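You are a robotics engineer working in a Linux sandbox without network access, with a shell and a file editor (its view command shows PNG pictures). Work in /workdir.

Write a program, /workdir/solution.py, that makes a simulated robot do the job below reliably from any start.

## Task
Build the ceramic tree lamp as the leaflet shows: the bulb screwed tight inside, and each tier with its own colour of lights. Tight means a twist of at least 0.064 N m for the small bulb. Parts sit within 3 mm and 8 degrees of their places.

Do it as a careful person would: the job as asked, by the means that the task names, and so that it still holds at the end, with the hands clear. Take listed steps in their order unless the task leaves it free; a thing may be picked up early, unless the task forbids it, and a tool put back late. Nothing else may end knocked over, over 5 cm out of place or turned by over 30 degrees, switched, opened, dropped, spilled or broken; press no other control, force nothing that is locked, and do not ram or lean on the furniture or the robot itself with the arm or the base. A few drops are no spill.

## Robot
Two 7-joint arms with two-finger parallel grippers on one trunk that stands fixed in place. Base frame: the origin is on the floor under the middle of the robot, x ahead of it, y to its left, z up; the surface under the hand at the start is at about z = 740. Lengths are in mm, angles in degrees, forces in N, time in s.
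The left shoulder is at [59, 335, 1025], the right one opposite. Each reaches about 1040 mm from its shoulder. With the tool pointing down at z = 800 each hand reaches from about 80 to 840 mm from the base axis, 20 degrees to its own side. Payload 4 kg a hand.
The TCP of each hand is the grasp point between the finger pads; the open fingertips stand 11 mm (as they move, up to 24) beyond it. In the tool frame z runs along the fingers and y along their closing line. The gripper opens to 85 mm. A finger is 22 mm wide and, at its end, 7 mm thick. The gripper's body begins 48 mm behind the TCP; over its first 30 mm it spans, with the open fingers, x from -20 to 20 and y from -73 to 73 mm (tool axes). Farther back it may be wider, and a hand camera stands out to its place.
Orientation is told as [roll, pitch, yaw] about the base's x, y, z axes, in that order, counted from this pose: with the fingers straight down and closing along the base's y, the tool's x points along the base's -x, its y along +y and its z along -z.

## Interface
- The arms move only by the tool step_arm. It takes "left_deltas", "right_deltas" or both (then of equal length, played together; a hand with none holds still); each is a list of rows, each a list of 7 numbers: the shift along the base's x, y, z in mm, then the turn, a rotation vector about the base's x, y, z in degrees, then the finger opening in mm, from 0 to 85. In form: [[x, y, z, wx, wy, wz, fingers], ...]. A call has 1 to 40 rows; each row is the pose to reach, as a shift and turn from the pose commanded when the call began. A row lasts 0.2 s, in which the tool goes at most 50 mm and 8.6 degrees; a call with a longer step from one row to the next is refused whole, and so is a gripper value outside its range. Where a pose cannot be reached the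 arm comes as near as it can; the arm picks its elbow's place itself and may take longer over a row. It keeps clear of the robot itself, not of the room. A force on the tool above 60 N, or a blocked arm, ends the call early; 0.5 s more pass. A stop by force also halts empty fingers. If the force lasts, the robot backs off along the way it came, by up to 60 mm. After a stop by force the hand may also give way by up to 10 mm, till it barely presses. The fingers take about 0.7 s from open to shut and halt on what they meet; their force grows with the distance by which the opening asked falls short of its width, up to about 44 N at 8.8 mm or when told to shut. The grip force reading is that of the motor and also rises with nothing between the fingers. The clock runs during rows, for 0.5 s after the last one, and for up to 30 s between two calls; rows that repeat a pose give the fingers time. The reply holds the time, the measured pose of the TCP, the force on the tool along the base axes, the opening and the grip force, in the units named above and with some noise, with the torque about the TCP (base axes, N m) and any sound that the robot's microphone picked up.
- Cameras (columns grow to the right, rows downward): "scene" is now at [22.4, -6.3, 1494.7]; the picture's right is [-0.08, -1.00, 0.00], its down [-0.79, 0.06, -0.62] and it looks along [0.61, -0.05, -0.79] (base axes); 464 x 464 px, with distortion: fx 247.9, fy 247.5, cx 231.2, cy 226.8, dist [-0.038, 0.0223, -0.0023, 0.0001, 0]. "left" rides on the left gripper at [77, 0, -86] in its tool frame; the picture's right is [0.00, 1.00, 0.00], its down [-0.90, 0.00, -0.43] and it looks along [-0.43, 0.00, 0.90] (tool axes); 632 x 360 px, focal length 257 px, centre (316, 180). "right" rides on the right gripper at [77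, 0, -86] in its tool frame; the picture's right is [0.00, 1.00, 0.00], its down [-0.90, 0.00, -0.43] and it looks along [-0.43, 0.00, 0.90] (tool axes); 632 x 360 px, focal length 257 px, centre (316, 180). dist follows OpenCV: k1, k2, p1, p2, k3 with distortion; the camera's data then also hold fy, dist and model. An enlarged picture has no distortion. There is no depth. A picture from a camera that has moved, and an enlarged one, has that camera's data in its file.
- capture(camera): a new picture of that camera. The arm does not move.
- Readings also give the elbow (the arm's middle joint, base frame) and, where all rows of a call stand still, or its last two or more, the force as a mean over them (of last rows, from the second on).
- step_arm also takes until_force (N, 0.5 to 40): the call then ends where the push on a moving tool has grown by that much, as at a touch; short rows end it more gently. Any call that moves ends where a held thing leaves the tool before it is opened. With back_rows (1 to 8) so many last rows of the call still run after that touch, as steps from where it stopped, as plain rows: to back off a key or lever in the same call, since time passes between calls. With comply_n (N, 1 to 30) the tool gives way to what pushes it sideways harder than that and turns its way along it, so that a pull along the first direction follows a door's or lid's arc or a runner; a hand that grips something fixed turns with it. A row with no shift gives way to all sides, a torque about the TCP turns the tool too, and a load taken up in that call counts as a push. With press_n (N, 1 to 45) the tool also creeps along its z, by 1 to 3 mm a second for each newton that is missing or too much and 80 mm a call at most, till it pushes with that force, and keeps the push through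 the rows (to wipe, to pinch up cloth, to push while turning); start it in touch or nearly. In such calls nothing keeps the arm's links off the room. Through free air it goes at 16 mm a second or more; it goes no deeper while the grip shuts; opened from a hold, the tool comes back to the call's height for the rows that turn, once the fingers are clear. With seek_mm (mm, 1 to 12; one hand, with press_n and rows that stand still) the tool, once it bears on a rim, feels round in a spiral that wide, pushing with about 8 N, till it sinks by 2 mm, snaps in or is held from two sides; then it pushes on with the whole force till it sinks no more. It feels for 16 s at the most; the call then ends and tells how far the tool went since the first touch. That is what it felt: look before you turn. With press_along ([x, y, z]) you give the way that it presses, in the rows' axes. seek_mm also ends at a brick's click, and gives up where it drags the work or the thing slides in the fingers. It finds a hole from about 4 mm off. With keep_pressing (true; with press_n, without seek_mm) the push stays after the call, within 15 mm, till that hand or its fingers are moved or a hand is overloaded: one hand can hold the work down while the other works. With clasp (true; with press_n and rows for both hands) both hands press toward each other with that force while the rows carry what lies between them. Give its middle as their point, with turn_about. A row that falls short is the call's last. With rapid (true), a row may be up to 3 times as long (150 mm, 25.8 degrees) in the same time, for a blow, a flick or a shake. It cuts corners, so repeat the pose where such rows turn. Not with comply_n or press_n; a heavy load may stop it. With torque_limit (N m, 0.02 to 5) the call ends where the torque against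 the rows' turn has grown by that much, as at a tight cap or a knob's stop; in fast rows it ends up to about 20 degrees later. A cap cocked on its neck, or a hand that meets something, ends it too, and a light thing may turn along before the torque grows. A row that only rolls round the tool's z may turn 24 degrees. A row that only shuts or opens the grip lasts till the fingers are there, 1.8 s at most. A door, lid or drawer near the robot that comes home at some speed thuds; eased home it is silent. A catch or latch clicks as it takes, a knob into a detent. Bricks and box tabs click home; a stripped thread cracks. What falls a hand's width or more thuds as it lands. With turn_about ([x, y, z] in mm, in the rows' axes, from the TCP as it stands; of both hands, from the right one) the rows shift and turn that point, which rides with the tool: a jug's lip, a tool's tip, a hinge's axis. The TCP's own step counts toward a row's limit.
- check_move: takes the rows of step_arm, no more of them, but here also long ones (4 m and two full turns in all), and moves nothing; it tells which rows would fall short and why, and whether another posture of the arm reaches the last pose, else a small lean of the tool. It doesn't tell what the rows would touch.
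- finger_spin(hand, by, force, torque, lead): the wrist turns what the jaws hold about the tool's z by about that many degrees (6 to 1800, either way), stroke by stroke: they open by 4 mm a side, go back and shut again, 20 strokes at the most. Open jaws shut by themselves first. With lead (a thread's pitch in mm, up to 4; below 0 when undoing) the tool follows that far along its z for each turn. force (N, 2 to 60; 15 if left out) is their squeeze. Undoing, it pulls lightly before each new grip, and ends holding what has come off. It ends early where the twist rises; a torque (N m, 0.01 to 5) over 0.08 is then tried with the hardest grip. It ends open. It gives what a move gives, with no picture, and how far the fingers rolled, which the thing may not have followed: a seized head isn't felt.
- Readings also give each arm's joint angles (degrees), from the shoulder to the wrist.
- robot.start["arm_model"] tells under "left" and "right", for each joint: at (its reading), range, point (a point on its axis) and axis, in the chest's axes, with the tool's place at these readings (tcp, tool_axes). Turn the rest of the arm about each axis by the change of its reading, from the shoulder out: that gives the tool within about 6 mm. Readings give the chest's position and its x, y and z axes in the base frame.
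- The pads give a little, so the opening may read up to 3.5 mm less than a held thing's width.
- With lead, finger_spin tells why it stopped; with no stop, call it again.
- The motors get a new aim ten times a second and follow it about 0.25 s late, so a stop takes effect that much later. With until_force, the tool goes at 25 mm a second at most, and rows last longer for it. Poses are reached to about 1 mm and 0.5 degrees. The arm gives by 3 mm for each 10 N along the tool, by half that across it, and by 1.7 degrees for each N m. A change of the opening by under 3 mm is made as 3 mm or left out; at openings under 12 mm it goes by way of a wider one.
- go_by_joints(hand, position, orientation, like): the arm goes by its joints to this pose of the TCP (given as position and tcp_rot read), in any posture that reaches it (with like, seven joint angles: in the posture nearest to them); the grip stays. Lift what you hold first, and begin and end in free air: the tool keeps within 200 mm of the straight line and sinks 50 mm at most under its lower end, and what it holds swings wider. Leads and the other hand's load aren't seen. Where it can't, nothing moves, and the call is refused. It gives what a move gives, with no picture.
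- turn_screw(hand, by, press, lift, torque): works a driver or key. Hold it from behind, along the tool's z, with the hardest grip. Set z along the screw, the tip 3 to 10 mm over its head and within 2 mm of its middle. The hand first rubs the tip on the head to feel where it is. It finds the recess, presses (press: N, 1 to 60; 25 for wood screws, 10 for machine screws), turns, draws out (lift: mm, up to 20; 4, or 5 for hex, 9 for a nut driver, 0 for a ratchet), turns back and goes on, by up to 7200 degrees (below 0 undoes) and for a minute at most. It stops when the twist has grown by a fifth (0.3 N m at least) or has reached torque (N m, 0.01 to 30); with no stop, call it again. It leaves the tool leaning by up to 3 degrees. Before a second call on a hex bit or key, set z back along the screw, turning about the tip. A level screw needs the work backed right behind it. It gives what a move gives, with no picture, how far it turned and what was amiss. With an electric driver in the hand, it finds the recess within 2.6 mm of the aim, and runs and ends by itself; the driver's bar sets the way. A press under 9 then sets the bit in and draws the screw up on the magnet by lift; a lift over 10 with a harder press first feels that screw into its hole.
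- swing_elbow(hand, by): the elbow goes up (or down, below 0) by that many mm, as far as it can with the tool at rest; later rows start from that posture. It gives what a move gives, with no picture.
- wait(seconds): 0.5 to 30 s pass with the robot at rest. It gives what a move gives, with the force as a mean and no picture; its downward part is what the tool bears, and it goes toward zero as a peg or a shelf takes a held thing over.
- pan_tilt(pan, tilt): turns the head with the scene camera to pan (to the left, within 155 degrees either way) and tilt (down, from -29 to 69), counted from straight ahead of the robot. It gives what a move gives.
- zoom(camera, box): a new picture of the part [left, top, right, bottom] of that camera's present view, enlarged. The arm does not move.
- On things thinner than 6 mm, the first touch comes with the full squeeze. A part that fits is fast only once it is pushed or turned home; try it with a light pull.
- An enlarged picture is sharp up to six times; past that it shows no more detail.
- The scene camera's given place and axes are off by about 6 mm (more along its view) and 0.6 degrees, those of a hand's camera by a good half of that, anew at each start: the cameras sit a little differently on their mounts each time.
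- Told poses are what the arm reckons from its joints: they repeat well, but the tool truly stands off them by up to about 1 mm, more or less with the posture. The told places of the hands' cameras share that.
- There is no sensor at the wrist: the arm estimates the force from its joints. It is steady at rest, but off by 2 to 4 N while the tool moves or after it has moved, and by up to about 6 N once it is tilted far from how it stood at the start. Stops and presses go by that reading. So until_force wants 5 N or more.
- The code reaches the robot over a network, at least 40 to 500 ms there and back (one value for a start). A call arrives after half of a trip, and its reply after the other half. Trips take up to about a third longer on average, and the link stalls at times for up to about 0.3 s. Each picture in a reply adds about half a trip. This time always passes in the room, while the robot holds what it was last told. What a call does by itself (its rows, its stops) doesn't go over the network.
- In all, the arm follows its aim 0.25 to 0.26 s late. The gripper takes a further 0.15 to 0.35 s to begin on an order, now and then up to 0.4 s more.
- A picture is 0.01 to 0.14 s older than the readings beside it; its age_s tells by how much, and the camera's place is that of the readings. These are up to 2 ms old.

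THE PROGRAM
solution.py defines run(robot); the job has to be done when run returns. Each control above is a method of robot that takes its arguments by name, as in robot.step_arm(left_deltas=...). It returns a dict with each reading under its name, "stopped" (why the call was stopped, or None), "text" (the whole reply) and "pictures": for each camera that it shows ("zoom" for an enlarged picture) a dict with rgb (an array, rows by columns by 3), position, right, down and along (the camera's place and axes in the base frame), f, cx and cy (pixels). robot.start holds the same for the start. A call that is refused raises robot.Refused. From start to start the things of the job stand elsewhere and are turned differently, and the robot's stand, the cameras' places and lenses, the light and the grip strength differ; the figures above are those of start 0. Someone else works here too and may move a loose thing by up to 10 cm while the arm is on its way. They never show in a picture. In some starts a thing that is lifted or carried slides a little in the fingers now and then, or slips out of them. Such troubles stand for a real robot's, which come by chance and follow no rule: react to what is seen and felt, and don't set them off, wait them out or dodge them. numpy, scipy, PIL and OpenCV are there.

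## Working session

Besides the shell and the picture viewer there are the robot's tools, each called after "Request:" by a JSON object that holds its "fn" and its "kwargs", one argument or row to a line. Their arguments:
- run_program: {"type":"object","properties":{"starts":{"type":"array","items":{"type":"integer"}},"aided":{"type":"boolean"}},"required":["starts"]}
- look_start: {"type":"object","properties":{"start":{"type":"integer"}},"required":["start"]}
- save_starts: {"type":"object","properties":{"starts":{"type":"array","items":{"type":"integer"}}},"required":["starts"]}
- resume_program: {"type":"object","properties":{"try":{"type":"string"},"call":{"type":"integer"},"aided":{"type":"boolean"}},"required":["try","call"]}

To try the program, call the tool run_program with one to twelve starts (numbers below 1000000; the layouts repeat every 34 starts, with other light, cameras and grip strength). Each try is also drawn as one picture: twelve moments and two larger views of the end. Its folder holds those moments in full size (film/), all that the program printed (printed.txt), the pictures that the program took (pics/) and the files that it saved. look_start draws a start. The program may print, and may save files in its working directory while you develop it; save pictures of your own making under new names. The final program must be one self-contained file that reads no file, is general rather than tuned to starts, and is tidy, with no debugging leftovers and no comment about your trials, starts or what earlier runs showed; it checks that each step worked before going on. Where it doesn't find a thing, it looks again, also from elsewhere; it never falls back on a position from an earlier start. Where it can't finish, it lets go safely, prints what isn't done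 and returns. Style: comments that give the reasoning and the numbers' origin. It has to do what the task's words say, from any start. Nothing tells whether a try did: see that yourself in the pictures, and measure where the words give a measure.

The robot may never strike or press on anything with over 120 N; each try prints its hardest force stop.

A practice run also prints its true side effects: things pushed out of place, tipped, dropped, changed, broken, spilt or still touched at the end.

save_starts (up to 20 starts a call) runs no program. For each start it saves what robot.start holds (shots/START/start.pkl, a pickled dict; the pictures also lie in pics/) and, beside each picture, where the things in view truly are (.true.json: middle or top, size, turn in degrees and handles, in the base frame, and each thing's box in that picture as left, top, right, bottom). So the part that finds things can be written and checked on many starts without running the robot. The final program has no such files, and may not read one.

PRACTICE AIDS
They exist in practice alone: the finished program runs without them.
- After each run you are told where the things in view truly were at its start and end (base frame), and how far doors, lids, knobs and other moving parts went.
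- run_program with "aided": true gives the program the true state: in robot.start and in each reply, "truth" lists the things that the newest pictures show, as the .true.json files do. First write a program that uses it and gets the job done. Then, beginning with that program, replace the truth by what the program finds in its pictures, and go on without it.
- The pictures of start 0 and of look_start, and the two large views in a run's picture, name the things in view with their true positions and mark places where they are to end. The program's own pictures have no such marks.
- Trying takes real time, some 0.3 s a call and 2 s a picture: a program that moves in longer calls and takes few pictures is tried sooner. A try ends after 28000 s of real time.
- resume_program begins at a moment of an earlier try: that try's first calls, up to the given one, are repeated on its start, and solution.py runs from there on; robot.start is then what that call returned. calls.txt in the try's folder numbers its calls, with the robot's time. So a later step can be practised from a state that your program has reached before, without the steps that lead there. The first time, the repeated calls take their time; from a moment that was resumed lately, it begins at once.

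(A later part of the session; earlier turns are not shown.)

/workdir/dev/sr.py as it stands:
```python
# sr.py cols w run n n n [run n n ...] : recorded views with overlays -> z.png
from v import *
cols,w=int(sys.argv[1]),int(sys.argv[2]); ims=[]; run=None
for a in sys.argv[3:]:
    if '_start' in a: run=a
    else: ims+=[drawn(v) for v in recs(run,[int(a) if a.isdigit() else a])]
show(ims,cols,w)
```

Request:
{"fn": "run_program", "kwargs": {
  "starts": [219,230,246,344,346,347,350,352,353,354,356,357]
}}

```text
start 219: the program ran to its end; ended at 1400 s after 635 calls; force stops 0; side effects: none; picture: runs/027_start219/film.png
truly, at the start (base frame, mm): lamp base middle [707.0, -76.0, 763.0], turned 40.0 degrees; large tree tier middle [856.0, 44.0, 770.0], turned -139.0 degrees; red twist light middle [817.0, 160.0, 758.0], turned 141.0 degrees; red twist light middle [361.0, -92.0, 758.0], turned -54.0 degrees; red twist light middle [583.0, 151.0, 758.0], turned -93.0 degrees; red twist light middle [629.0, -143.0, 758.0], turned -24.0 degrees; medium tree tier middle [562.0, -241.0, 769.0], turned -39.0 degrees; yellow twist light middle [740.0, 288.0, 758.0], turned -169.0 degrees; yellow twist light middle [433.0, 9.0, 758.0], turned 124.0 degrees; yellow twist light middle [594.0, -43.0, 758.0], turned 50.0 degrees; yellow twist light middle [528.0, 80.0, 758.0], turned 65.0 degrees; small tree tier middle [425.0, -158.0, 768.0], turned -116.0 degrees; blue twist light middle [698.0, 245.0, 758.0], turned -177.0 degrees; blue twist light middle [739.0, 81.0, 758.0], turned 122.0 degrees; blue twist light middle [484.0, 71.0, 758.0], turned 18.0 degrees; blue twist light middle [532.0, -140.0, 758.0], turned -41.0 degrees
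truly, at the end (base frame, mm): lamp base middle [706.0, -77.0, 763.0], turned 34.0 degrees; large tree tier middle [705.0, -77.0, 804.0], turned -146.0 degrees; red twist light middle [763.0, -38.0, 801.0], turned 125.0 degrees; red twist light middle [647.0, -116.0, 801.0], turned -57.0 degrees; red twist light middle [666.0, -19.0, 801.0], turned 31.0 degrees; red twist light middle [745.0, -135.0, 801.0], turned -128.0 degrees; medium tree tier middle [705.0, -77.0, 851.0], turned -55.0 degrees; yellow twist light middle [756.0, -86.0, 849.0], turned 131.0 degrees; yellow twist light middle [697.0, -128.0, 849.0], turned 154.0 degrees; yellow twist light middle [714.0, -26.0, 849.0], turned -177.0 degrees; yellow twist light middle [654.0, -68.0, 849.0], turned 95.0 degrees; small tree tier middle [706.0, -77.0, 896.0], turned -145.0 degrees; blue twist light middle [735.0, -56.0, 895.0], turned 167.0 degrees; blue twist light middle [677.0, -98.0, 895.0], turned 1.0 degrees; blue twist light middle [686.0, -47.0, 895.0], turned 107.0 degrees; tree tip middle [706.0, -78.0, 933.0], turned -144.0 degrees

start 230: the program ran to its end; ended at 1018 s after 573 calls; force stops 0; side effects: none; picture: runs/027_start230/film.png
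truly, at the start (base frame, mm): lamp base middle [683.0, -52.0, 763.0], turned -130.0 degrees; large tree tier middle [845.0, 56.0, 770.0], turned -117.0 degrees; red twist light middle [839.0, 237.0, 758.0], turned 2.0 degrees; red twist light middle [651.0, -218.0, 758.0], turned -41.0 degrees; red twist light middle [560.0, 47.0, 765.0], turned -134.0 degrees; red twist light middle [664.0, 241.0, 758.0], turned -36.0 degrees; medium tree tier middle [573.0, -159.0, 769.0], turned -127.0 degrees; yellow twist light middle [445.0, 26.0, 758.0], turned 46.0 degrees; yellow twist light middle [538.0, 99.0, 758.0], turned 137.0 degrees; yellow twist light middle [530.0, -295.0, 758.0], turned 104.0 degrees; yellow twist light middle [890.0, 183.0, 758.0], turned 139.0 degrees; small tree tier middle [406.0, -140.0, 768.0], turned -135.0 degrees; blue twist light middle [571.0, 146.0, 758.0], turned 74.0 degrees; blue twist light middle [415.0, -20.0, 758.0], turned -1.0 degrees; blue twist light middle [725.0, 226.0, 758.0], turned -50.0 degrees; blue twist light middle [363.0, -88.0, 758.0], turned -134.0 degrees
truly, at the end (base frame, mm): lamp base middle [683.0, -50.0, 763.0], turned -137.0 degrees; large tree tier middle [683.0, -50.0, 804.0], turned -137.0 degrees; red twist light middle [734.0, -2.0, 801.0], turned -29.0 degrees; red twist light middle [730.0, -101.0, 801.0], turned -29.0 degrees; red twist light middle [635.0, 1.0, 801.0], turned -55.0 degrees; medium tree tier middle [683.0, -49.0, 851.0], turned -47.0 degrees; yellow twist light middle [681.0, -101.0, 849.0], turned 90.0 degrees; yellow twist light middle [735.0, -51.0, 849.0], turned 136.0 degrees; yellow twist light middle [685.0, 3.0, 849.0], turned 80.0 degrees; small tree tier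 middle [683.0, -50.0, 896.0], turned -137.0 degrees; blue twist light middle [657.0, -74.0, 895.0], turned 75.0 degrees; blue twist light middle [659.0, -23.0, 895.0], turned 89.0 degrees; blue twist light middle [707.0, -76.0, 895.0], turned -105.0 degrees; tree tip middle [683.0, -50.0, 933.0], turned -137.0 degrees; star middle [683.0, -50.0, 970.0], turned -137.0 degrees; small bulb middle [683.0, -50.0, 800.0], turned -2.0 degrees

start 246: the program ran to its end; ended at 1148 s after 632 calls; force stops 0; side effects: none; picture: runs/027_start246/film.png
truly, at the start (base frame, mm): lamp base middle [581.0, -146.0, 763.0], turned -132.0 degrees; large tree tier middle [758.0, -31.0, 770.0], turned -177.0 degrees; red twist light middle [404.0, -13.0, 758.0], turned 105.0 degrees; red twist light middle [630.0, -259.0, 758.0], turned 76.0 degrees; red twist light middle [651.0, 69.0, 758.0], turned 137.0 degrees; red twist light middle [299.0, -136.0, 758.0], turned 74.0 degrees; medium tree tier middle [431.0, -321.0, 769.0], turned -40.0 degrees; yellow twist light middle [536.0, 89.0, 758.0], turned -159.0 degrees; yellow twist light middle [630.0, 161.0, 758.0], turned 103.0 degrees; yellow twist light middle [729.0, 143.0, 758.0], turned -2.0 degrees; small tree tier middle [314.0, -251.0, 768.0], turned -132.0 degrees; blue twist light middle [482.0, -21.0, 765.0], turned -135.0 degrees; blue twist light middle [563.0, -285.0, 758.0], turned 69.0 degrees; blue twist light middle [450.0, 22.0, 758.0], turned 85.0 degrees; blue twist light middle [384.0, -47.0, 758.0], turned -80.0 degrees; tree tip middle [682.0, 103.0, 761.0], turned -135.0 degrees
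truly, at the end (base frame, mm): lamp base middle [581.0, -146.0, 763.0], turned -136.0 degrees; large tree tier middle [581.0, -146.0, 804.0], turned -136.0 degrees; red twist light middle [531.0, -194.0, 801.0], turned 120.0 degrees; red twist light middle [631.0, -97.0, 801.0], turned 76.0 degrees; red twist light middle [629.0, -196.0, 801.0], turned -162.0 degrees; red twist light middle [533.0, -95.0, 801.0], turned 28.0 degrees; medium tree tier middle [581.0, -145.0, 851.0], turned -46.0 degrees; yellow twist light middle [633.0, -146.0, 849.0], turned -114.0 degrees; yellow twist light middle [581.0, -93.0, 849.0], turned 147.0 degrees; yellow twist light middle [529.0, -144.0, 849.0], turned 135.0 degrees; yellow twist light middle [580.0, -197.0, 849.0], turned 44.0 degrees; small tree tier middle [580.0, -145.0, 896.0], turned -136.0 degrees; blue twist light middle [555.0, -119.0, 895.0], turned -30.0 degrees; blue twist light middle [605.0, -171.0, 895.0], turned 24.0 degrees; blue twist light middle [554.0, -170.0, 895.0], turned 86.0 degrees; blue twist light middle [606.0, -120.0, 895.0], turned -31.0 degrees

start 344: the program ran to its end; ended at 832 s after 478 calls; force stops 0; side effects: none; picture: runs/027_start344/film.png
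truly, at the start (base frame, mm): lamp base middle [605.0, -176.0, 763.0], turned 49.0 degrees; large tree tier middle [775.0, -8.0, 770.0], turned -128.0 degrees; red twist light middle [634.0, 118.0, 758.0], turned -61.0 degrees; red twist light middle [303.0, -119.0, 758.0], turned 51.0 degrees; red twist light middle [669.0, -99.0, 758.0], turned 70.0 degrees; red twist light middle [514.0, -117.0, 758.0], turned 131.0 degrees; medium tree tier middle [457.0, -368.0, 769.0], turned 137.0 degrees; yellow twist light middle [614.0, -31.0, 758.0], turned -80.0 degrees; yellow twist light middle [317.0, -312.0, 758.0], turned 97.0 degrees; yellow twist light middle [451.0, 22.0, 758.0], turned -96.0 degrees; yellow twist light middle [668.0, 75.0, 758.0], turned 121.0 degrees; small tree tier middle [267.0, -221.0, 768.0], turned -29.0 degrees; blue twist light middle [456.0, -182.0, 758.0], turned 66.0 degrees; blue twist light middle [390.0, -283.0, 758.0], turned 174.0 degrees; blue twist light middle [509.0, -241.0, 758.0], turned -178.0 degrees; blue twist light middle [424.0, -1.0, 758.0], turned -151.0 degrees
truly, at the end (base frame, mm): lamp base middle [606.0, -175.0, 763.0], turned 29.0 degrees; large tree tier middle [606.0, -175.0, 804.0], turned -151.0 degrees; red twist light middle [545.0, -209.0, 801.0], turned -60.0 degrees; red twist light middle [640.0, -237.0, 801.0], turned 85.0 degrees; red twist light middle [572.0, -115.0, 801.0], turned 114.0 degrees; medium tree tier middle [606.0, -176.0, 851.0], turned 120.0 degrees; yellow twist light middle [556.0, -162.0, 849.0], turned -123.0 degrees; yellow twist light middle [656.0, -190.0, 849.0], turned -112.0 degrees; yellow twist light middle [592.0, -226.0, 849.0], turned 167.0 degrees;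 small tree tier middle [606.0, -176.0, 896.0], turned -60.0 degrees; blue twist light middle [623.0, -207.0, 895.0], turned 17.0 degrees; blue twist light middle [574.0, -194.0, 895.0], turned 137.0 degrees; blue twist light middle [637.0, -159.0, 895.0], turned -169.0 degrees; tree tip middle [605.0, -176.0, 933.0], turned -151.0 degrees; star middle [605.0, -176.0, 970.0], turned -151.0 degrees; small bulb middle [606.0, -175.0, 800.0], turned -79.0 degrees

start 346: the program ran to its end; ended at 935 s after 536 calls; force stops 0; side effects: none; picture: runs/027_start346/film.png
truly, at the start (base frame, mm): lamp base middle [654.0, -81.0, 763.0], turned -135.0 degrees; large tree tier middle [818.0, 53.0, 770.0], turned -130.0 degrees; red twist light middle [669.0, 217.0, 758.0], turned 34.0 degrees; red twist light middle [305.0, -181.0, 758.0], turned -99.0 degrees; red twist light middle [379.0, -118.0, 758.0], turned 32.0 degrees; red twist light middle [416.0, -162.0, 758.0], turned -91.0 degrees; medium tree tier middle [563.0, -225.0, 769.0], turned -134.0 degrees; yellow twist light middle [387.0, -43.0, 758.0], turned 91.0 degrees; yellow twist light middle [537.0, 103.0, 758.0], turned 122.0 degrees; yellow twist light middle [601.0, 164.0, 758.0], turned 158.0 degrees; yellow twist light middle [644.0, 81.0, 765.0], turned -135.0 degrees; small tree tier middle [403.0, -265.0, 768.0], turned -110.0 degrees; blue twist light middle [723.0, 150.0, 758.0], turned 55.0 degrees; blue twist light middle [471.0, -162.0, 758.0], turned -158.0 degrees; blue twist light middle [695.0, 192.0, 758.0], turned -28.0 degrees; blue twist light middle [775.0, -126.0, 758.0], turned 81.0 degrees
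truly, at the end (base frame, mm): lamp base middle [654.0, -80.0, 763.0], turned -145.0 degrees; large tree tier middle [654.0, -80.0, 804.0], turned -146.0 degrees; red twist light middle [615.0, -22.0, 801.0], turned 18.0 degrees; red twist light middle [711.0, -41.0, 801.0], turned -117.0 degrees; medium tree tier middle [654.0, -80.0, 851.0], turned -145.0 degrees; yellow twist light middle [603.0, -71.0, 849.0], turned 77.0 degrees; yellow twist light middle [663.0, -29.0, 849.0], turned -148.0 degrees; yellow twist light middle [705.0, -89.0, 849.0], turned 156.0 degrees; yellow twist light middle [645.0, -131.0, 849.0], turned -105.0 degrees; small tree tier middle [654.0, -80.0, 896.0], turned -145.0 degrees; blue twist light middle [684.0, -59.0, 895.0], turned 45.0 degrees; blue twist light middle [625.0, -100.0, 895.0], turned -100.0 degrees; blue twist light middle [634.0, -50.0, 895.0], turned -73.0 degrees; blue twist light middle [675.0, -109.0, 895.0], turned 140.0 degrees; tree tip middle [654.0, -80.0, 933.0], turned 35.0 degrees; star middle [653.0, -80.0, 970.0], turned -145.0 degrees

start 347: the program ran to its end; ended at 1215 s after 720 calls; force stops 0; side effects: none; picture: runs/027_start347/film.png
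truly, at the start (base frame, mm): lamp base middle [689.0, -258.0, 763.0], turned -135.0 degrees; large tree tier middle [836.0, -138.0, 770.0], turned 41.0 degrees; red twist light middle [782.0, -330.0, 758.0], turned 87.0 degrees; red twist light middle [657.0, 17.0, 758.0], turned -115.0 degrees; red twist light middle [558.0, -330.0, 758.0], turned 47.0 degrees; red twist light middle [766.0, 70.0, 758.0], turned -126.0 degrees; medium tree tier middle [616.0, -408.0, 769.0], turned -48.0 degrees; yellow twist light middle [568.0, -281.0, 758.0], turned 132.0 degrees; yellow twist light middle [575.0, -507.0, 758.0], turned 108.0 degrees; yellow twist light middle [391.0, -261.0, 758.0], turned -12.0 degrees; yellow twist light middle [680.0, -96.0, 765.0], turned -135.0 degrees; small tree tier middle [402.0, -384.0, 768.0], turned 175.0 degrees; blue twist light middle [343.0, -307.0, 758.0], turned -131.0 degrees; blue twist light middle [593.0, -44.0, 758.0], turned 160.0 degrees; blue twist light middle [726.0, 40.0, 758.0], turned -53.0 degrees; blue twist light middle [314.0, -346.0, 758.0], turned -40.0 degrees
truly, at the end (base frame, mm): lamp base middle [689.0, -258.0, 763.0], turned -135.0 degrees; large tree tier middle [836.0, -138.0, 770.0], turned 41.0 degrees; red twist light middle [782.0, -330.0, 758.0], turned 87.0 degrees; red twist light middle [657.0, 17.0, 758.0], turned -115.0 degrees; red twist light middle [619.0, -155.0, 765.0], turned 45.0 degrees; red twist light middle [766.0, 70.0, 758.0], turned -126.0 degrees; medium tree tier middle [616.0, -408.0, 769.0], turned -48.0 degrees; yellow twist light middle [559.0, -156.0, 765.0], turned 132.0 degrees; yellow twist light middle [391.0, -261.0, 758.0], turned -12.0 degrees; yellow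 twist light middle [680.0, -94.0, 765.0], turned -135.0 degrees; small tree tier middle [402.0, -384.0, 768.0], turned 175.0 degrees; blue twist light middle [343.0, -307.0, 758.0], turned -131.0 degrees; blue twist light middle [593.0, -44.0, 758.0], turned 160.0 degrees; blue twist light middle [726.0, 40.0, 758.0], turned -53.0 degrees; blue twist light middle [314.0, -346.0, 758.0], turned -40.0 degrees; tree tip middle [780.0, 3.0, 761.0], turned -147.0 degrees

start 350: the program ran to its end; ended at 856 s after 526 calls; force stops 0; side effects: none; picture: runs/027_start350/film.png
truly, at the start (base frame, mm): lamp base middle [577.0, -80.0, 763.0], turned -136.0 degrees; large tree tier middle [747.0, 25.0, 770.0], turned 66.0 degrees; red twist light middle [401.0, 22.0, 758.0], turned -114.0 degrees; red twist light middle [370.0, -9.0, 758.0], turned 19.0 degrees; red twist light middle [452.0, 20.0, 765.0], turned -135.0 degrees; red twist light middle [441.0, 87.0, 758.0], turned 90.0 degrees; medium tree tier middle [477.0, -272.0, 769.0], turned 131.0 degrees; yellow twist light middle [540.0, 187.0, 758.0], turned -159.0 degrees; yellow twist light middle [292.0, -101.0, 758.0], turned 53.0 degrees; yellow twist light middle [447.0, -152.0, 758.0], turned -37.0 degrees; yellow twist light middle [494.0, -121.0, 758.0], turned -140.0 degrees; small tree tier middle [317.0, -190.0, 768.0], turned -138.0 degrees; blue twist light middle [690.0, -120.0, 758.0], turned 128.0 degrees; blue twist light middle [428.0, -176.0, 758.0], turned -148.0 degrees; blue twist light middle [681.0, 223.0, 758.0], turned 75.0 degrees; blue twist light middle [305.0, -74.0, 758.0], turned 139.0 degrees
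truly, at the end (base frame, mm): lamp base middle [577.0, -82.0, 763.0], turned -149.0 degrees; large tree tier middle [577.0, -82.0, 804.0], turned 31.0 degrees; red twist light middle [517.0, -119.0, 801.0], turned -54.0 degrees; red twist light middle [637.0, -46.0, 801.0], turned 77.0 degrees; red twist light middle [614.0, -142.0, 801.0], turned 13.0 degrees; red twist light middle [541.0, -22.0, 801.0], turned 76.0 degrees; medium tree tier middle [577.0, -83.0, 851.0], turned 121.0 degrees; yellow twist light middle [527.0, -71.0, 849.0], turned -162.0 degrees; yellow twist light middle [590.0, -33.0, 849.0], turned -38.0 degrees; yellow twist light middle [628.0, -95.0, 849.0], turned -111.0 degrees; small tree tier middle [577.0, -82.0, 896.0], turned -148.0 degrees; blue twist light middle [559.0, -51.0, 895.0], turned -145.0 degrees; blue twist light middle [547.0, -101.0, 895.0], turned 122.0 degrees; blue twist light middle [608.0, -63.0, 895.0], turned -163.0 degrees; tree tip middle [577.0, -82.0, 933.0], turned 122.0 degrees; star middle [576.0, -82.0, 970.0], turned -148.0 degrees

start 352: the program ran to its end; ended at 969 s after 563 calls; force stops 0; side effects: none; picture: runs/027_start352/film.png
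truly, at the start (base frame, mm): lamp base middle [658.0, -97.0, 763.0], turned 137.0 degrees; large tree tier middle [860.0, 58.0, 770.0], turned 63.0 degrees; red twist light middle [798.0, -56.0, 758.0], turned -69.0 degrees; red twist light middle [449.0, 2.0, 758.0], turned 165.0 degrees; red twist light middle [815.0, -104.0, 758.0], turned -48.0 degrees; red twist light middle [717.0, 1.0, 758.0], turned -63.0 degrees; medium tree tier middle [580.0, -258.0, 769.0], turned -132.0 degrees; yellow twist light middle [585.0, 163.0, 758.0], turned -92.0 degrees; yellow twist light middle [495.0, 65.0, 758.0], turned -95.0 degrees; yellow twist light middle [533.0, 109.0, 758.0], turned 121.0 degrees; yellow twist light middle [561.0, 137.0, 758.0], turned -109.0 degrees; small tree tier middle [406.0, -206.0, 768.0], turned -139.0 degrees; blue twist light middle [369.0, -130.0, 758.0], turned -29.0 degrees; blue twist light middle [416.0, -28.0, 758.0], turned 63.0 degrees; blue twist light middle [668.0, 42.0, 758.0], turned -179.0 degrees; tree tip middle [734.0, 190.0, 761.0], turned 64.0 degrees
truly, at the end (base frame, mm): lamp base middle [658.0, -97.0, 763.0], turned 111.0 degrees; large tree tier middle [657.0, -97.0, 804.0], turned 21.0 degrees; red twist light middle [632.0, -32.0, 801.0], turned 165.0 degrees; red twist light middle [592.0, -122.0, 801.0], turned 13.0 degrees; medium tree tier middle [657.0, -96.0, 851.0], turned -159.0 degrees; yellow twist light middle [704.0, -118.0, 849.0], turned -149.0 degrees; yellow twist light middle [609.0, -75.0, 849.0], turned -127.0 degrees; yellow twist light middle [678.0, -49.0, 849.0], turned 136.0 degrees; yellow twist light middle [635.0, -143.0, 849.0], turned -89.0 degrees; small tree tier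 middle [656.0, -97.0, 896.0], turned -159.0 degrees; blue twist light middle [669.0, -130.0, 895.0], turned -149.0 degrees; blue twist light middle [689.0, -84.0, 895.0], turned -136.0 degrees; tree tip middle [656.0, -98.0, 933.0], turned 21.0 degrees; star middle [656.0, -98.0, 970.0], turned -69.0 degrees; small bulb middle [658.0, -97.0, 800.0], turned -40.0 degrees

start 353: the program ran to its end; ended at 816 s after 433 calls; force stops 0; side effects: lamp small broken; picture: runs/027_start353/film.png
truly, at the start (base frame, mm): lamp base middle [654.0, -223.0, 763.0], turned -135.0 degrees; large tree tier middle [802.0, -106.0, 770.0], turned 157.0 degrees; red twist light middle [555.0, -9.0, 758.0], turned 102.0 degrees; red twist light middle [695.0, -349.0, 758.0], turned -164.0 degrees; red twist light middle [410.0, -161.0, 758.0], turned 29.0 degrees; red twist light middle [530.0, -45.0, 758.0], turned 134.0 degrees; medium tree tier middle [564.0, -342.0, 769.0], turned -44.0 degrees; yellow twist light middle [680.0, 52.0, 758.0], turned 25.0 degrees; yellow twist light middle [532.0, -460.0, 758.0], turned -35.0 degrees; yellow twist light middle [518.0, -76.0, 758.0], turned -53.0 degrees; yellow twist light middle [586.0, 6.0, 758.0], turned -136.0 degrees; small tree tier middle [400.0, -369.0, 768.0], turned -126.0 degrees; blue twist light middle [553.0, -91.0, 765.0], turned -135.0 degrees; blue twist light middle [339.0, -253.0, 758.0], turned 117.0 degrees; blue twist light middle [770.0, -261.0, 758.0], turned 131.0 degrees; blue twist light middle [362.0, -281.0, 758.0], turned -127.0 degrees
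truly, at the end (base frame, mm): lamp base middle [662.0, -248.0, 763.0], turned -142.0 degrees; large tree tier middle [662.0, -248.0, 804.0], turned 128.0 degrees; red twist light middle [717.0, -205.0, 801.0], turned 116.0 degrees; red twist light middle [607.0, -290.0, 801.0], turned 164.0 degrees; red twist light middle [705.0, -303.0, 801.0], turned -17.0 degrees; red twist light middle [619.0, -192.0, 801.0], turned 135.0 degrees; medium tree tier middle [656.0, -346.0, 800.0], turned -143.0 degrees; yellow twist light middle [604.0, -348.0, 786.0], turned -10.0 degrees; yellow twist light middle [650.0, -308.0, 834.0], turned -104.0 degrees; yellow twist light middle [706.0, -351.0, 811.0], turned 161.0 degrees; small tree tier middle [-8144.0, 574.0, -59976.0], turned -156.0 degrees; blue twist light middle [553.0, -91.0, 765.0], turned -135.0 degrees; blue twist light middle [339.0, -253.0, 758.0], turned 117.0 degrees; blue twist light middle [770.0, -261.0, 758.0], turned 131.0 degrees; blue twist light middle [362.0, -281.0, 758.0], turned -127.0 degrees; tree tip middle [743.0, 98.0, 761.0], turned 53.0 degrees

start 354: the program ran to its end; ended at 1146 s after 559 calls; force stops 0; side effects: none; picture: runs/027_start354/film.png
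truly, at the start (base frame, mm): lamp base middle [667.0, -80.0, 763.0], turned -133.0 degrees; large tree tier middle [812.0, 34.0, 770.0], turned -132.0 degrees; red twist light middle [421.0, -3.0, 758.0], turned 26.0 degrees; red twist light middle [672.0, 216.0, 758.0], turned -176.0 degrees; red twist light middle [464.0, 37.0, 758.0], turned -62.0 degrees; red twist light middle [643.0, -222.0, 758.0], turned 60.0 degrees; medium tree tier middle [548.0, -180.0, 769.0], turned -129.0 degrees; yellow twist light middle [862.0, 141.0, 758.0], turned -65.0 degrees; yellow twist light middle [372.0, -128.0, 758.0], turned 39.0 degrees; yellow twist light middle [521.0, 88.0, 758.0], turned 26.0 degrees; yellow twist light middle [559.0, 127.0, 758.0], turned -91.0 degrees; small tree tier middle [403.0, -270.0, 768.0], turned 14.0 degrees; blue twist light middle [374.0, -66.0, 758.0], turned -119.0 degrees; blue twist light middle [348.0, -166.0, 758.0], turned 158.0 degrees; blue twist light middle [595.0, -302.0, 758.0], turned 33.0 degrees; blue twist light middle [492.0, -71.0, 765.0], turned -135.0 degrees
truly, at the end (base frame, mm): lamp base middle [668.0, -76.0, 763.0], turned -143.0 degrees; large tree tier middle [667.0, -76.0, 804.0], turned -143.0 degrees; red twist light middle [625.0, -20.0, 801.0], turned 26.0 degrees; red twist light middle [612.0, -118.0, 801.0], turned 34.0 degrees; red twist light middle [709.0, -131.0, 801.0], turned -2.0 degrees; red twist light middle [723.0, -33.0, 801.0], turned 75.0 degrees; medium tree tier middle [667.0, -75.0, 851.0], turned -143.0 degrees; yellow twist light middle [719.0, -82.0, 849.0], turned -64.0 degrees; yellow twist light middle [616.0, -68.0, 849.0], turned 11.0 degrees; yellow twist light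 middle [660.0, -126.0, 849.0], turned 116.0 degrees; yellow twist light middle [675.0, -24.0, 849.0], turned -166.0 degrees; small tree tier middle [667.0, -76.0, 896.0], turned -53.0 degrees; blue twist light middle [639.0, -97.0, 895.0], turned -88.0 degrees; blue twist light middle [645.0, -47.0, 895.0], turned -111.0 degrees; blue twist light middle [689.0, -104.0, 895.0], turned -43.0 degrees; blue twist light middle [696.0, -54.0, 895.0], turned -134.0 degrees

start 356: the program ran to its end; ended at 1005 s after 568 calls; force stops 0; side effects: none; picture: runs/027_start356/film.png
truly, at the start (base frame, mm): lamp base middle [658.0, -231.0, 763.0], turned 138.0 degrees; large tree tier middle [763.0, -69.0, 770.0], turned -134.0 degrees; red twist light middle [659.0, 124.0, 758.0], turned -172.0 degrees; red twist light middle [461.0, -234.0, 758.0], turned -54.0 degrees; red twist light middle [599.0, 90.0, 758.0], turned 28.0 degrees; medium tree tier middle [516.0, -337.0, 769.0], turned 95.0 degrees; yellow twist light middle [773.0, 69.0, 758.0], turned 147.0 degrees; yellow twist light middle [679.0, 151.0, 758.0], turned -173.0 degrees; yellow twist light middle [533.0, 16.0, 758.0], turned -166.0 degrees; yellow twist light middle [626.0, -97.0, 758.0], turned 117.0 degrees; small tree tier middle [345.0, -297.0, 768.0], turned -134.0 degrees; blue twist light middle [473.0, -25.0, 758.0], turned -112.0 degrees; blue twist light middle [419.0, -101.0, 758.0], turned -90.0 degrees; blue twist light middle [597.0, -126.0, 758.0], turned 111.0 degrees; blue twist light middle [556.0, -195.0, 758.0], turned -17.0 degrees; tree tip middle [705.0, 62.0, 761.0], turned -133.0 degrees
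truly, at the end (base frame, mm): lamp base middle [658.0, -230.0, 763.0], turned 132.0 degrees; large tree tier middle [658.0, -229.0, 804.0], turned -138.0 degrees; red twist light middle [606.0, -276.0, 801.0], turned 171.0 degrees; red twist light middle [612.0, -177.0, 801.0], turned -57.0 degrees; red twist light middle [705.0, -281.0, 801.0], turned 28.0 degrees; medium tree tier middle [658.0, -229.0, 851.0], turned 132.0 degrees; yellow twist light middle [711.0, -232.0, 849.0], turned 120.0 degrees; yellow twist light middle [661.0, -177.0, 849.0], turned 24.0 degrees; yellow twist light middle [656.0, -281.0, 849.0], turned 149.0 degrees; yellow twist light middle [607.0, -227.0, 849.0], turned 86.0 degrees; small tree tier middle [659.0, -229.0, 896.0], turned -138.0 degrees; blue twist light middle [632.0, -253.0, 895.0], turned -97.0 degrees; blue twist light middle [683.0, -256.0, 895.0], turned -90.0 degrees; blue twist light middle [685.0, -206.0, 895.0], turned 80.0 degrees; blue twist light middle [634.0, -203.0, 895.0], turned -30.0 degrees; tree tip middle [659.0, -230.0, 933.0], turned -138.0 degrees

start 357: the program ran to its end; ended at 1500 s after 810 calls; force stops 0; side effects: none; picture: runs/027_start357/film.png
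truly, at the start (base frame, mm): lamp base middle [647.0, -63.0, 763.0], turned -137.0 degrees; large tree tier middle [829.0, 12.0, 770.0], turned -135.0 degrees; red twist light middle [475.0, 38.0, 758.0], turned 104.0 degrees; red twist light middle [689.0, 206.0, 758.0], turned 32.0 degrees; red twist light middle [529.0, 111.0, 758.0], turned -137.0 degrees; red twist light middle [583.0, 20.0, 765.0], turned -135.0 degrees; medium tree tier middle [566.0, -244.0, 769.0], turned 75.0 degrees; yellow twist light middle [748.0, -138.0, 758.0], turned -45.0 degrees; yellow twist light middle [762.0, -79.0, 758.0], turned -116.0 degrees; yellow twist light middle [510.0, -358.0, 758.0], turned 80.0 degrees; yellow twist light middle [492.0, -155.0, 758.0], turned -154.0 degrees; small tree tier middle [375.0, -204.0, 768.0], turned -126.0 degrees; blue twist light middle [374.0, -51.0, 758.0], turned 19.0 degrees; blue twist light middle [364.0, -95.0, 758.0], turned 57.0 degrees; blue twist light middle [695.0, 249.0, 758.0], turned 169.0 degrees; blue twist light middle [594.0, 147.0, 758.0], turned -132.0 degrees
truly, at the end (base frame, mm): lamp base middle [646.0, -62.0, 763.0], turned -141.0 degrees; large tree tier middle [646.0, -62.0, 804.0], turned 129.0 degrees; red twist light middle [603.0, -8.0, 801.0], turned 105.0 degrees; red twist light middle [701.0, -18.0, 801.0], turned -118.0 degrees; red twist light middle [592.0, -106.0, 801.0], turned -139.0 degrees; red twist light middle [690.0, -116.0, 801.0], turned -136.0 degrees; medium tree tier middle [647.0, -62.0, 851.0], turned 39.0 degrees; yellow twist light middle [596.0, -57.0, 849.0], turned -146.0 degrees; yellow twist light middle [653.0, -11.0, 849.0], turned 154.0 degrees; yellow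 twist light middle [642.0, -114.0, 849.0], turned 86.0 degrees; small tree tier middle [647.0, -62.0, 896.0], turned -142.0 degrees; blue twist light middle [619.0, -84.0, 895.0], turned 15.0 degrees; blue twist light middle [625.0, -34.0, 895.0], turned 149.0 degrees; blue twist light middle [617.0, 111.0, 765.0], turned -171.0 degrees; blue twist light middle [676.0, -40.0, 895.0], turned -118.0 degrees; tree tip middle [732.0, 167.0, 761.0], turned -132.0 degrees
```

```bash
cd /workdir; python3 dev/sum.py 027 40 | grep -v -e " gripped " -e " hover " | cut -c1-190
```

```text
027_start219 BUILT  1393 END real 907.59 cpu 177.28 stopovers 3 cal ['0.11', '0.12']
      23 straighten right [-26.9 22.0 46.8 96.0 -10.8 88.7 17.0] [-59.6 18.3 1.0 94.9 -0.2 87.0 1.0]
     bulb@75 take bulb left 10.30 [46.5 -16.0] [659.2 19.5 766.7] 2
     large@97 217 straighten left [-4.2 22.4 52.6 97.1 -12.2 88.4 19.3] [-41.3 17.5 0.6 95.9 -0.2 86.2 1.4]
     large@113 feel 1.7 0.0 0.0 8.55
     large@113 feel -1.7 0.0 0.0 7.85
     large@113 feel 0.9 1.5 0.0 6.75
     large@113 feel -0.9 -1.5 0.0 0.45
     yellow@342 Trying again: the right arm has no free way.
     tip@566 feel 1.7 0.0 0.0 9.80
     tip@566 feel -1.7 0.0 0.0 0.50
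027_start230 BUILT  1017 END real 819.07 cpu 158.08 stopovers 2 cal ['0.14', '0.18']
     blue@437 take blue light right 8.69 [105.8 8.0] [362.7 -92.7 78
     blue@461 take blue light right 9.52 [30.7 8.0] [617.2 107.4 789
     tip@506 Trying again: the grip on the tip has to be chosen anew.
027_start246 BUILT  1144 END real 795.99 cpu 111.58 stopovers 2 cal ['0.23', '0.07']
     yellow@332 Trying again: something has been moved near the yellow light.
     tip@508 Trying again: the grip on the tip has to be chosen anew.
     tip@512 Trying again: the grip on the tip has to be chosen anew.
     tip@528 Trying again: the grip on the tip has to be chosen anew.
     tip@532 Trying again: the grip on the tip has to be chosen anew.
     tip@547 Trying again: the grip on the tip has to be chosen anew.
     tip@552 Trying again: the grip on the tip has to be chosen anew.
     tip@568 Trying again: the grip on the tip has to be chosen anew.
027_start344 BUILT   830 END real 568.21 cpu 63.70 stopovers 0 cal ['0.19']
      24 straighten right [-27.0 25.7 60.9 96.5 -15.2 90.2 23.4] [-66.9 18.2 2.5 94.9 -0.5 87.1 1.5]
     bulb@52 take bulb right 10.37 [-126.1 -16.0] [643.4 -69.4 772.
027_start346 BUILT   933 END real 628.11 cpu 78.83 stopovers 1 cal ['0.11', '0.18']
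     star@502 896 straighten left [-7.0 21.4 46.3 96.7 -10.5 88.2 16.7] [-39.9 17.8 0.7 95.6 0.0 86.5 1.3]
027_start347 NOT BUILT  1214 END real 872.69 cpu 203.04 stopovers 0 cal ['0.43']
      22 straighten right [-37.8 23.0 51.2 96.3 -12.5 89.0 19.1] [-73.4 18.3 0.9 95.0 -0.5 86.9 1.4]
     bulb@48 93 make room yellow light
     bulb@48 127 make room red light
     bulb@48 160 make room red light
     bulb@48 192 make room red light
     bulb@48 Trying again: no hand can bring the bulb to its place.
     bulb@133 228 make room red light
     bulb@133 274 make room red light
     bulb@133 304 make room red light
     bulb@133 333 make room red light
     bulb@133 Trying again: no hand can bring the bulb to its place.
     bulb@218 370 make room red light
     bulb@218 416 make room red light
     bulb@218 446 make room red light
     bulb@218 476 make room red light
     bulb@218 Trying again: no hand can bring the bulb to its place.
     bulb@303 511 make room red light
     bulb@303 558 make room red light
     bulb@303 587 make room red light
     bulb@303 617 make room red light
     bulb@303 Trying again: no hand can bring the bulb to its place.
     bulb@388 652 make room red light
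     bulb@388 699 make room red light
     bulb@388 729 make room red light
     bulb@388 759 make room red light
     bulb@388 Trying again: no hand can bring the bulb to its place.
     bulb@473 794 make room red light
     bulb@473 838 make room red light
     bulb@473 869 make room red light
     bulb@473 900 make room red light
     bulb@473 Trying again: no hand can bring the bulb to its place.
     bulb@558 936 make room red light
     bulb@558 982 make room red light
     bulb@558 1012 make room red light
     bulb@558 1040 make room red light
     bulb@558 Trying again: no hand can bring the bulb to its place.
     bulb@643 1076 make room red light
     bulb@643 1120 make room red light
     bulb@643 1149 make room red light
027_start350 BUILT   855 END real 583.20 cpu 80.85 stopovers 1 cal ['0.05', '0.10']
     blue@416 707 straighten left [-4.0 21.4 48.4 97.0 -10.9 87.9 17.5] [-38.8 17.5 -0.1 95.8 0.3 86.3 0.8]
     tip@467 787 straighten right [-28.9 21.7 47.5 96.4 -11.1 88.2 17.4] [-60.5 18.0 3.3 95.2 -0.7 86.7 2.2]
     tip@467 Trying again: the grip on the tip has to be chosen anew.
027_start352 BUILT   968 END real 719.74 cpu 107.62 stopovers 1 cal ['0.09', '0.12']
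     bulb@74 131 make room yellow light
     bulb@74 195 straighten right [-25.5 22.7 50.9 96.4 -12.0 88.8 18.5] [-60.1 18.1 2.1 95.2 -0.5 86.7 1.4]
     large@150 feel 1.7 0.0 0.0 7.30
     large@150 feel -1.7 0.0 0.0 0.10
027_start353 NOT BUILT   816 END real 613.48 cpu 89.36 stopovers 1 cal ['0.11']
     bulb@47 Trying again: the grip on the bulb has to be chosen anew.
     bulb@71 feel 1.7 0.0 0.0 10.06
     bulb@71 feel -1.7 0.0 0.0 5.36
     bulb@71 feel 0.9 1.5 0.0 10.06
     bulb@71 feel -0.9 -1.5 0.0 1.46
     yellow@323 #80 placed 0.49 0.62 [0.4 0.2 0.0] [1.8 2.8 0.0]
     small@347 710    STOP step_arm stopped in row 14 (right hand): the held thing left the tool; the commanded pose is now the measured one
     small@347 Trying again: the right arm stopped: stopped in row 14 (right hand): the held thing left the tool; the commanded pose is now the m
     small@347 Trying again: the small tier has slipped out.
     small@370 730   #85 search 6
     small@370 734   #86 search 6
     small@370 738    HEARD heard: crash
     small@370 739   #87 search 7
     small@370 Trying again: something has been moved near the small tier.
     small@394 Trying again: the grip on the small tier has to be chosen anew.
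     small@411 Trying again: the grip on the small tier has to be chosen anew.
     small@415 Trying again: no hand can bring the small tier to its place.
     small@426 Trying again: the grip on the small tier has to be chosen anew.
     small@430 Given up: no hand can bring the small tier to its place.  Not on the lamp: small tier, blue light, blue light, blue light, blue li
027_start354 BUILT  1140 END real 732.27 cpu 92.20 stopovers 2 cal ['0.11', '0.09']
     yellow@332 791 straighten left [-7.6 21.5 46.8 96.5 -10.7 88.3 17.0] [-40.4 17.9 1.2 95.3 -0.2 86.7 1.4]
027_start356 BUILT  1003 END real 756.53 cpu 129.04 stopovers 3 cal ['0.11', '0.10']
     bulb@51 take bulb right 17.35 [177.2 -32.0] [867.7 -8.2 765.6]
     bulb@51 Trying again: something has been moved near the bulb.
     bulb@51 135 straighten right [-28.9 25.1 58.0 96.1 -14.4 90.0 22.1] [-67.0 18.3 2.4 94.8 -0.4 87.0 0.9]
     bulb@70 take bulb left 13.05 [-3.4 32.0] [867.6 -7.9 765.6] 59
     bulb@70 take bulb right 8.61 [75.0 -16.0] [522.3 -221.1 768.6]
027_start357 NOT BUILT  1499 END real 950.92 cpu 160.34 stopovers 2 cal ['0.08', '0.39']
     red@220 528 straighten left [-1.7 22.9 51.5 96.5 -12.0 89.0 18.9] [-38.1 18.2 0.0 95.2 0.2 86.9 0.9]
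     yellow@339 Trying again: the right arm has no free way.
     yellow@339 feel 1.7 0.0 0.0 8.77
     yellow@339 feel -1.7 0.0 0.0 8.97
     yellow@339 feel 0.9 1.5 0.0 8.97
     yellow@339 feel -0.9 -1.5 0.0 8.97
     yellow@339 feel -0.8 1.5 0.0 9.07
     yellow@339 feel 0.8 -1.5 0.0 8.77
     yellow@339 feel 3.4 0.0 0.0 8.97
     yellow@339 feel 2.8 2.0 0.0 8.97
     yellow@339 feel 1.1 3.2 0.0 -1.83
     small@411 feel 1.7 0.0 0.0 1.32
     blue@482 Trying again: the right arm has no free way.
     blue@482 feel 1.7 0.0 0.0 7.51
     blue@482 feel -1.7 0.0 0.0 -3.19
     blue@508 Trying again: the right arm has no free way.
     blue@539 Trying again: the right arm has no free way.
     blue@582 feel 1.7 0.0 0.0 8.83
     blue@582 feel -1.7 0.0 0.0 -2.37
     blue@582 Trying again: the right arm has no free way.
     blue@629 Trying again: the right arm has no free way.
     blue@660 Trying again: the right arm has no free way.
     blue@680 Trying again: the right arm has no free way.
     blue@711 Trying again: the right arm has no free way.
     blue@711 feel 1.7 0.0 0.0 9.06
     blue@711 feel -1.7 0.0 0.0 -2.14
     blue@737 Trying again: the right arm has no free way.
     blue@768 Trying again: the right arm has no free way.
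     blue@788 Given up: the right arm has no free way.  Not on the lamp: blue light, tip, star.
```

```bash
cd /workdir; sed -n '/== step small after call 347/,$p' runs/027_start353/log.txt | cut -c1-170; grep -A12 "^35[0-9] " runs/027_start353/joints.txt | head -14; cd dev; python3 sr.py 3 560 027_start353 82 83 84 85 86 87 88 89 90
```

```text
  692 == step small after call 347
  692 take small tier right 0.10 [-36.3 0.0] [399.3 -368.2 810.5] 20 16.00
  697   #81 wide
  697   #82 close (0.82 True) [0.4 -0.3 0.0] 0.08
  704   #83 gripped 3 [0.1 -0.1 -0.0] [0.0 -0.0 -0.6] 20.10
  706 put small tier [661.8 -246.6 868.0] [-51.5 -0.1]
  710    STOP step_arm stopped in row 14 (right hand): the held thing left the tool; the commanded pose is now the measured one
Trying again: the right arm stopped: stopped in row 14 (right hand): the held thing left the tool; the commanded pose is now the measured one.
  710 TROUBLE ([661.6 -246.7 964.2] 0.00)
Trying again: the small tier has slipped out.
  711 TROUBLE ([661.4 -246.8 964.4] 0.00)
  716   #84 over 6
  716 == step small after call 370
  730   #85 search 6
  734   #86 search 6
  738    HEARD heard: crash
  739   #87 search 7
  739 take small tier right 5.49 [45.0 32.0] [655.0 -350.5 811.2] 20 16.00
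  744   #88 wide
Trying again: something has been moved near the small tier.
  744 TROUBLE ([638.3 -367.9 849.6] 36.00)
  749   #89 over 7
  749 == step small after call 394
  749 take small tier right 3.16 [135.0 8.0] [690.6 -346.1 812.3] 20 16.00
  766   #90 wide
  766   #91 close (0.72 False) [-23.6 -18.0 0.0] 0.00
Trying again: the grip on the small tier has to be chosen anew.
  766 TROUBLE ([694.8 -350.2 857.3] 36.00)
  774   #92 over 7
  774 == step small after call 411
  774 take small tier right 3.16 [-45.0 -4.0] [689.8 -345.3 814.5] 20 16.00
  788   #93 wide
  788   #94 close (0.78 False) [-20.8 17.6 0.0] 0.00
Trying again: the grip on the small tier has to be chosen anew.
  788 TROUBLE ([691.7 -347.6 859.6] 36.00)
  788 == step small after call 415
Trying again: no hand can bring the small tier to its place.
  788 TROUBLE ([691.7 -347.6 859.6] 36.00)
  795   #95 over 7
  795 == step small after call 426
  795 take small tier right 5.15 [-45.0 -4.0] [689.8 -345.2 814.5] 20 16.00
  808   #96 wide
  808   #97 close (0.78 False) [-21.2 17.5 0.0] 0.00
Trying again: the grip on the small tier has to be chosen anew.
  808 TROUBLE ([691.4 -347.2 860.0] 36.00)
  808 == step small after call 430
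Given up: no hand can bring the small tier to its place.  Not on the lamp: small tier, blue light, blue light, blue light, blue light, tip, star.
  816 END real 613.48 cpu 89.36
  816   #98 end
352 step_arm right [4.5, 22.8, 14.7, 122.7, -9.8, 35.8, -19.4] [400.0, -369.2, 846.4]
353 step_arm right [2.6, 27.7, 12.6, 124.8, -12.3, 28.7, -17.2] [399.5, -368.8, 810.4]
354 step_arm right [2.6, 27.6, 12.5, 124.9, -12.4, 28.7, -17.1] [399.5, -368.8, 810.6]
357 step_arm right [4.2, 23.5, 14.4, 123.1, -10.2, 34.6, -19.0] [399.9, -369.2, 840.5]
358 step_arm right [14.7, 45.1, 16.6, 54.6, -11.8, 81.7, -53.0] [661.6, -246.7, 964.2]
360 step_arm right [-44.5, 20.1, 35.8, 95.8, -8.2, 87.8, 12.8] [166.1, -626.4, 1009.6]
371 step_arm right [23.6, 47.2, 21.6, 62.0, 0.1, 69.9, -78.4] [675.2, -265.1, 921.3]
372 step_arm right [24.5, 67.1, 23.4, 29.0, 0.5, 83.8, -84.8] [759.6, -205.4, 874.4]
375 step_arm right [24.0, 59.2, 11.5, 38.2, -3.0, 78.9, -57.8] [723.0, -119.4, 893.8]
378 step_arm right [12.0, 35.4, 11.3, 88.2, -1.2, 51.0, -42.2] [597.6, -312.8, 889.8]
381 step_arm right [-45.2, 50.2, -45.3, 95.4, 10.9, 28.2, 53.2] [638.5, -367.7, 850.4]
384 step_arm right [-64.8, 18.1, 7.6, 95.2, -1.7, 86.9, 3.0] [166.3, -626.1, 1010.0]
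395 step_arm right [-33.8, 29.7, -28.0, 96.0, 19.1, 60.5, 52.0] [483.8, -460.2, 918.6]
396 step_arm right [-17.3, 65.5, -44.6, 43.2, 33.2, 86.3, 124.2] [695.2, -349.9, 857.3]
```

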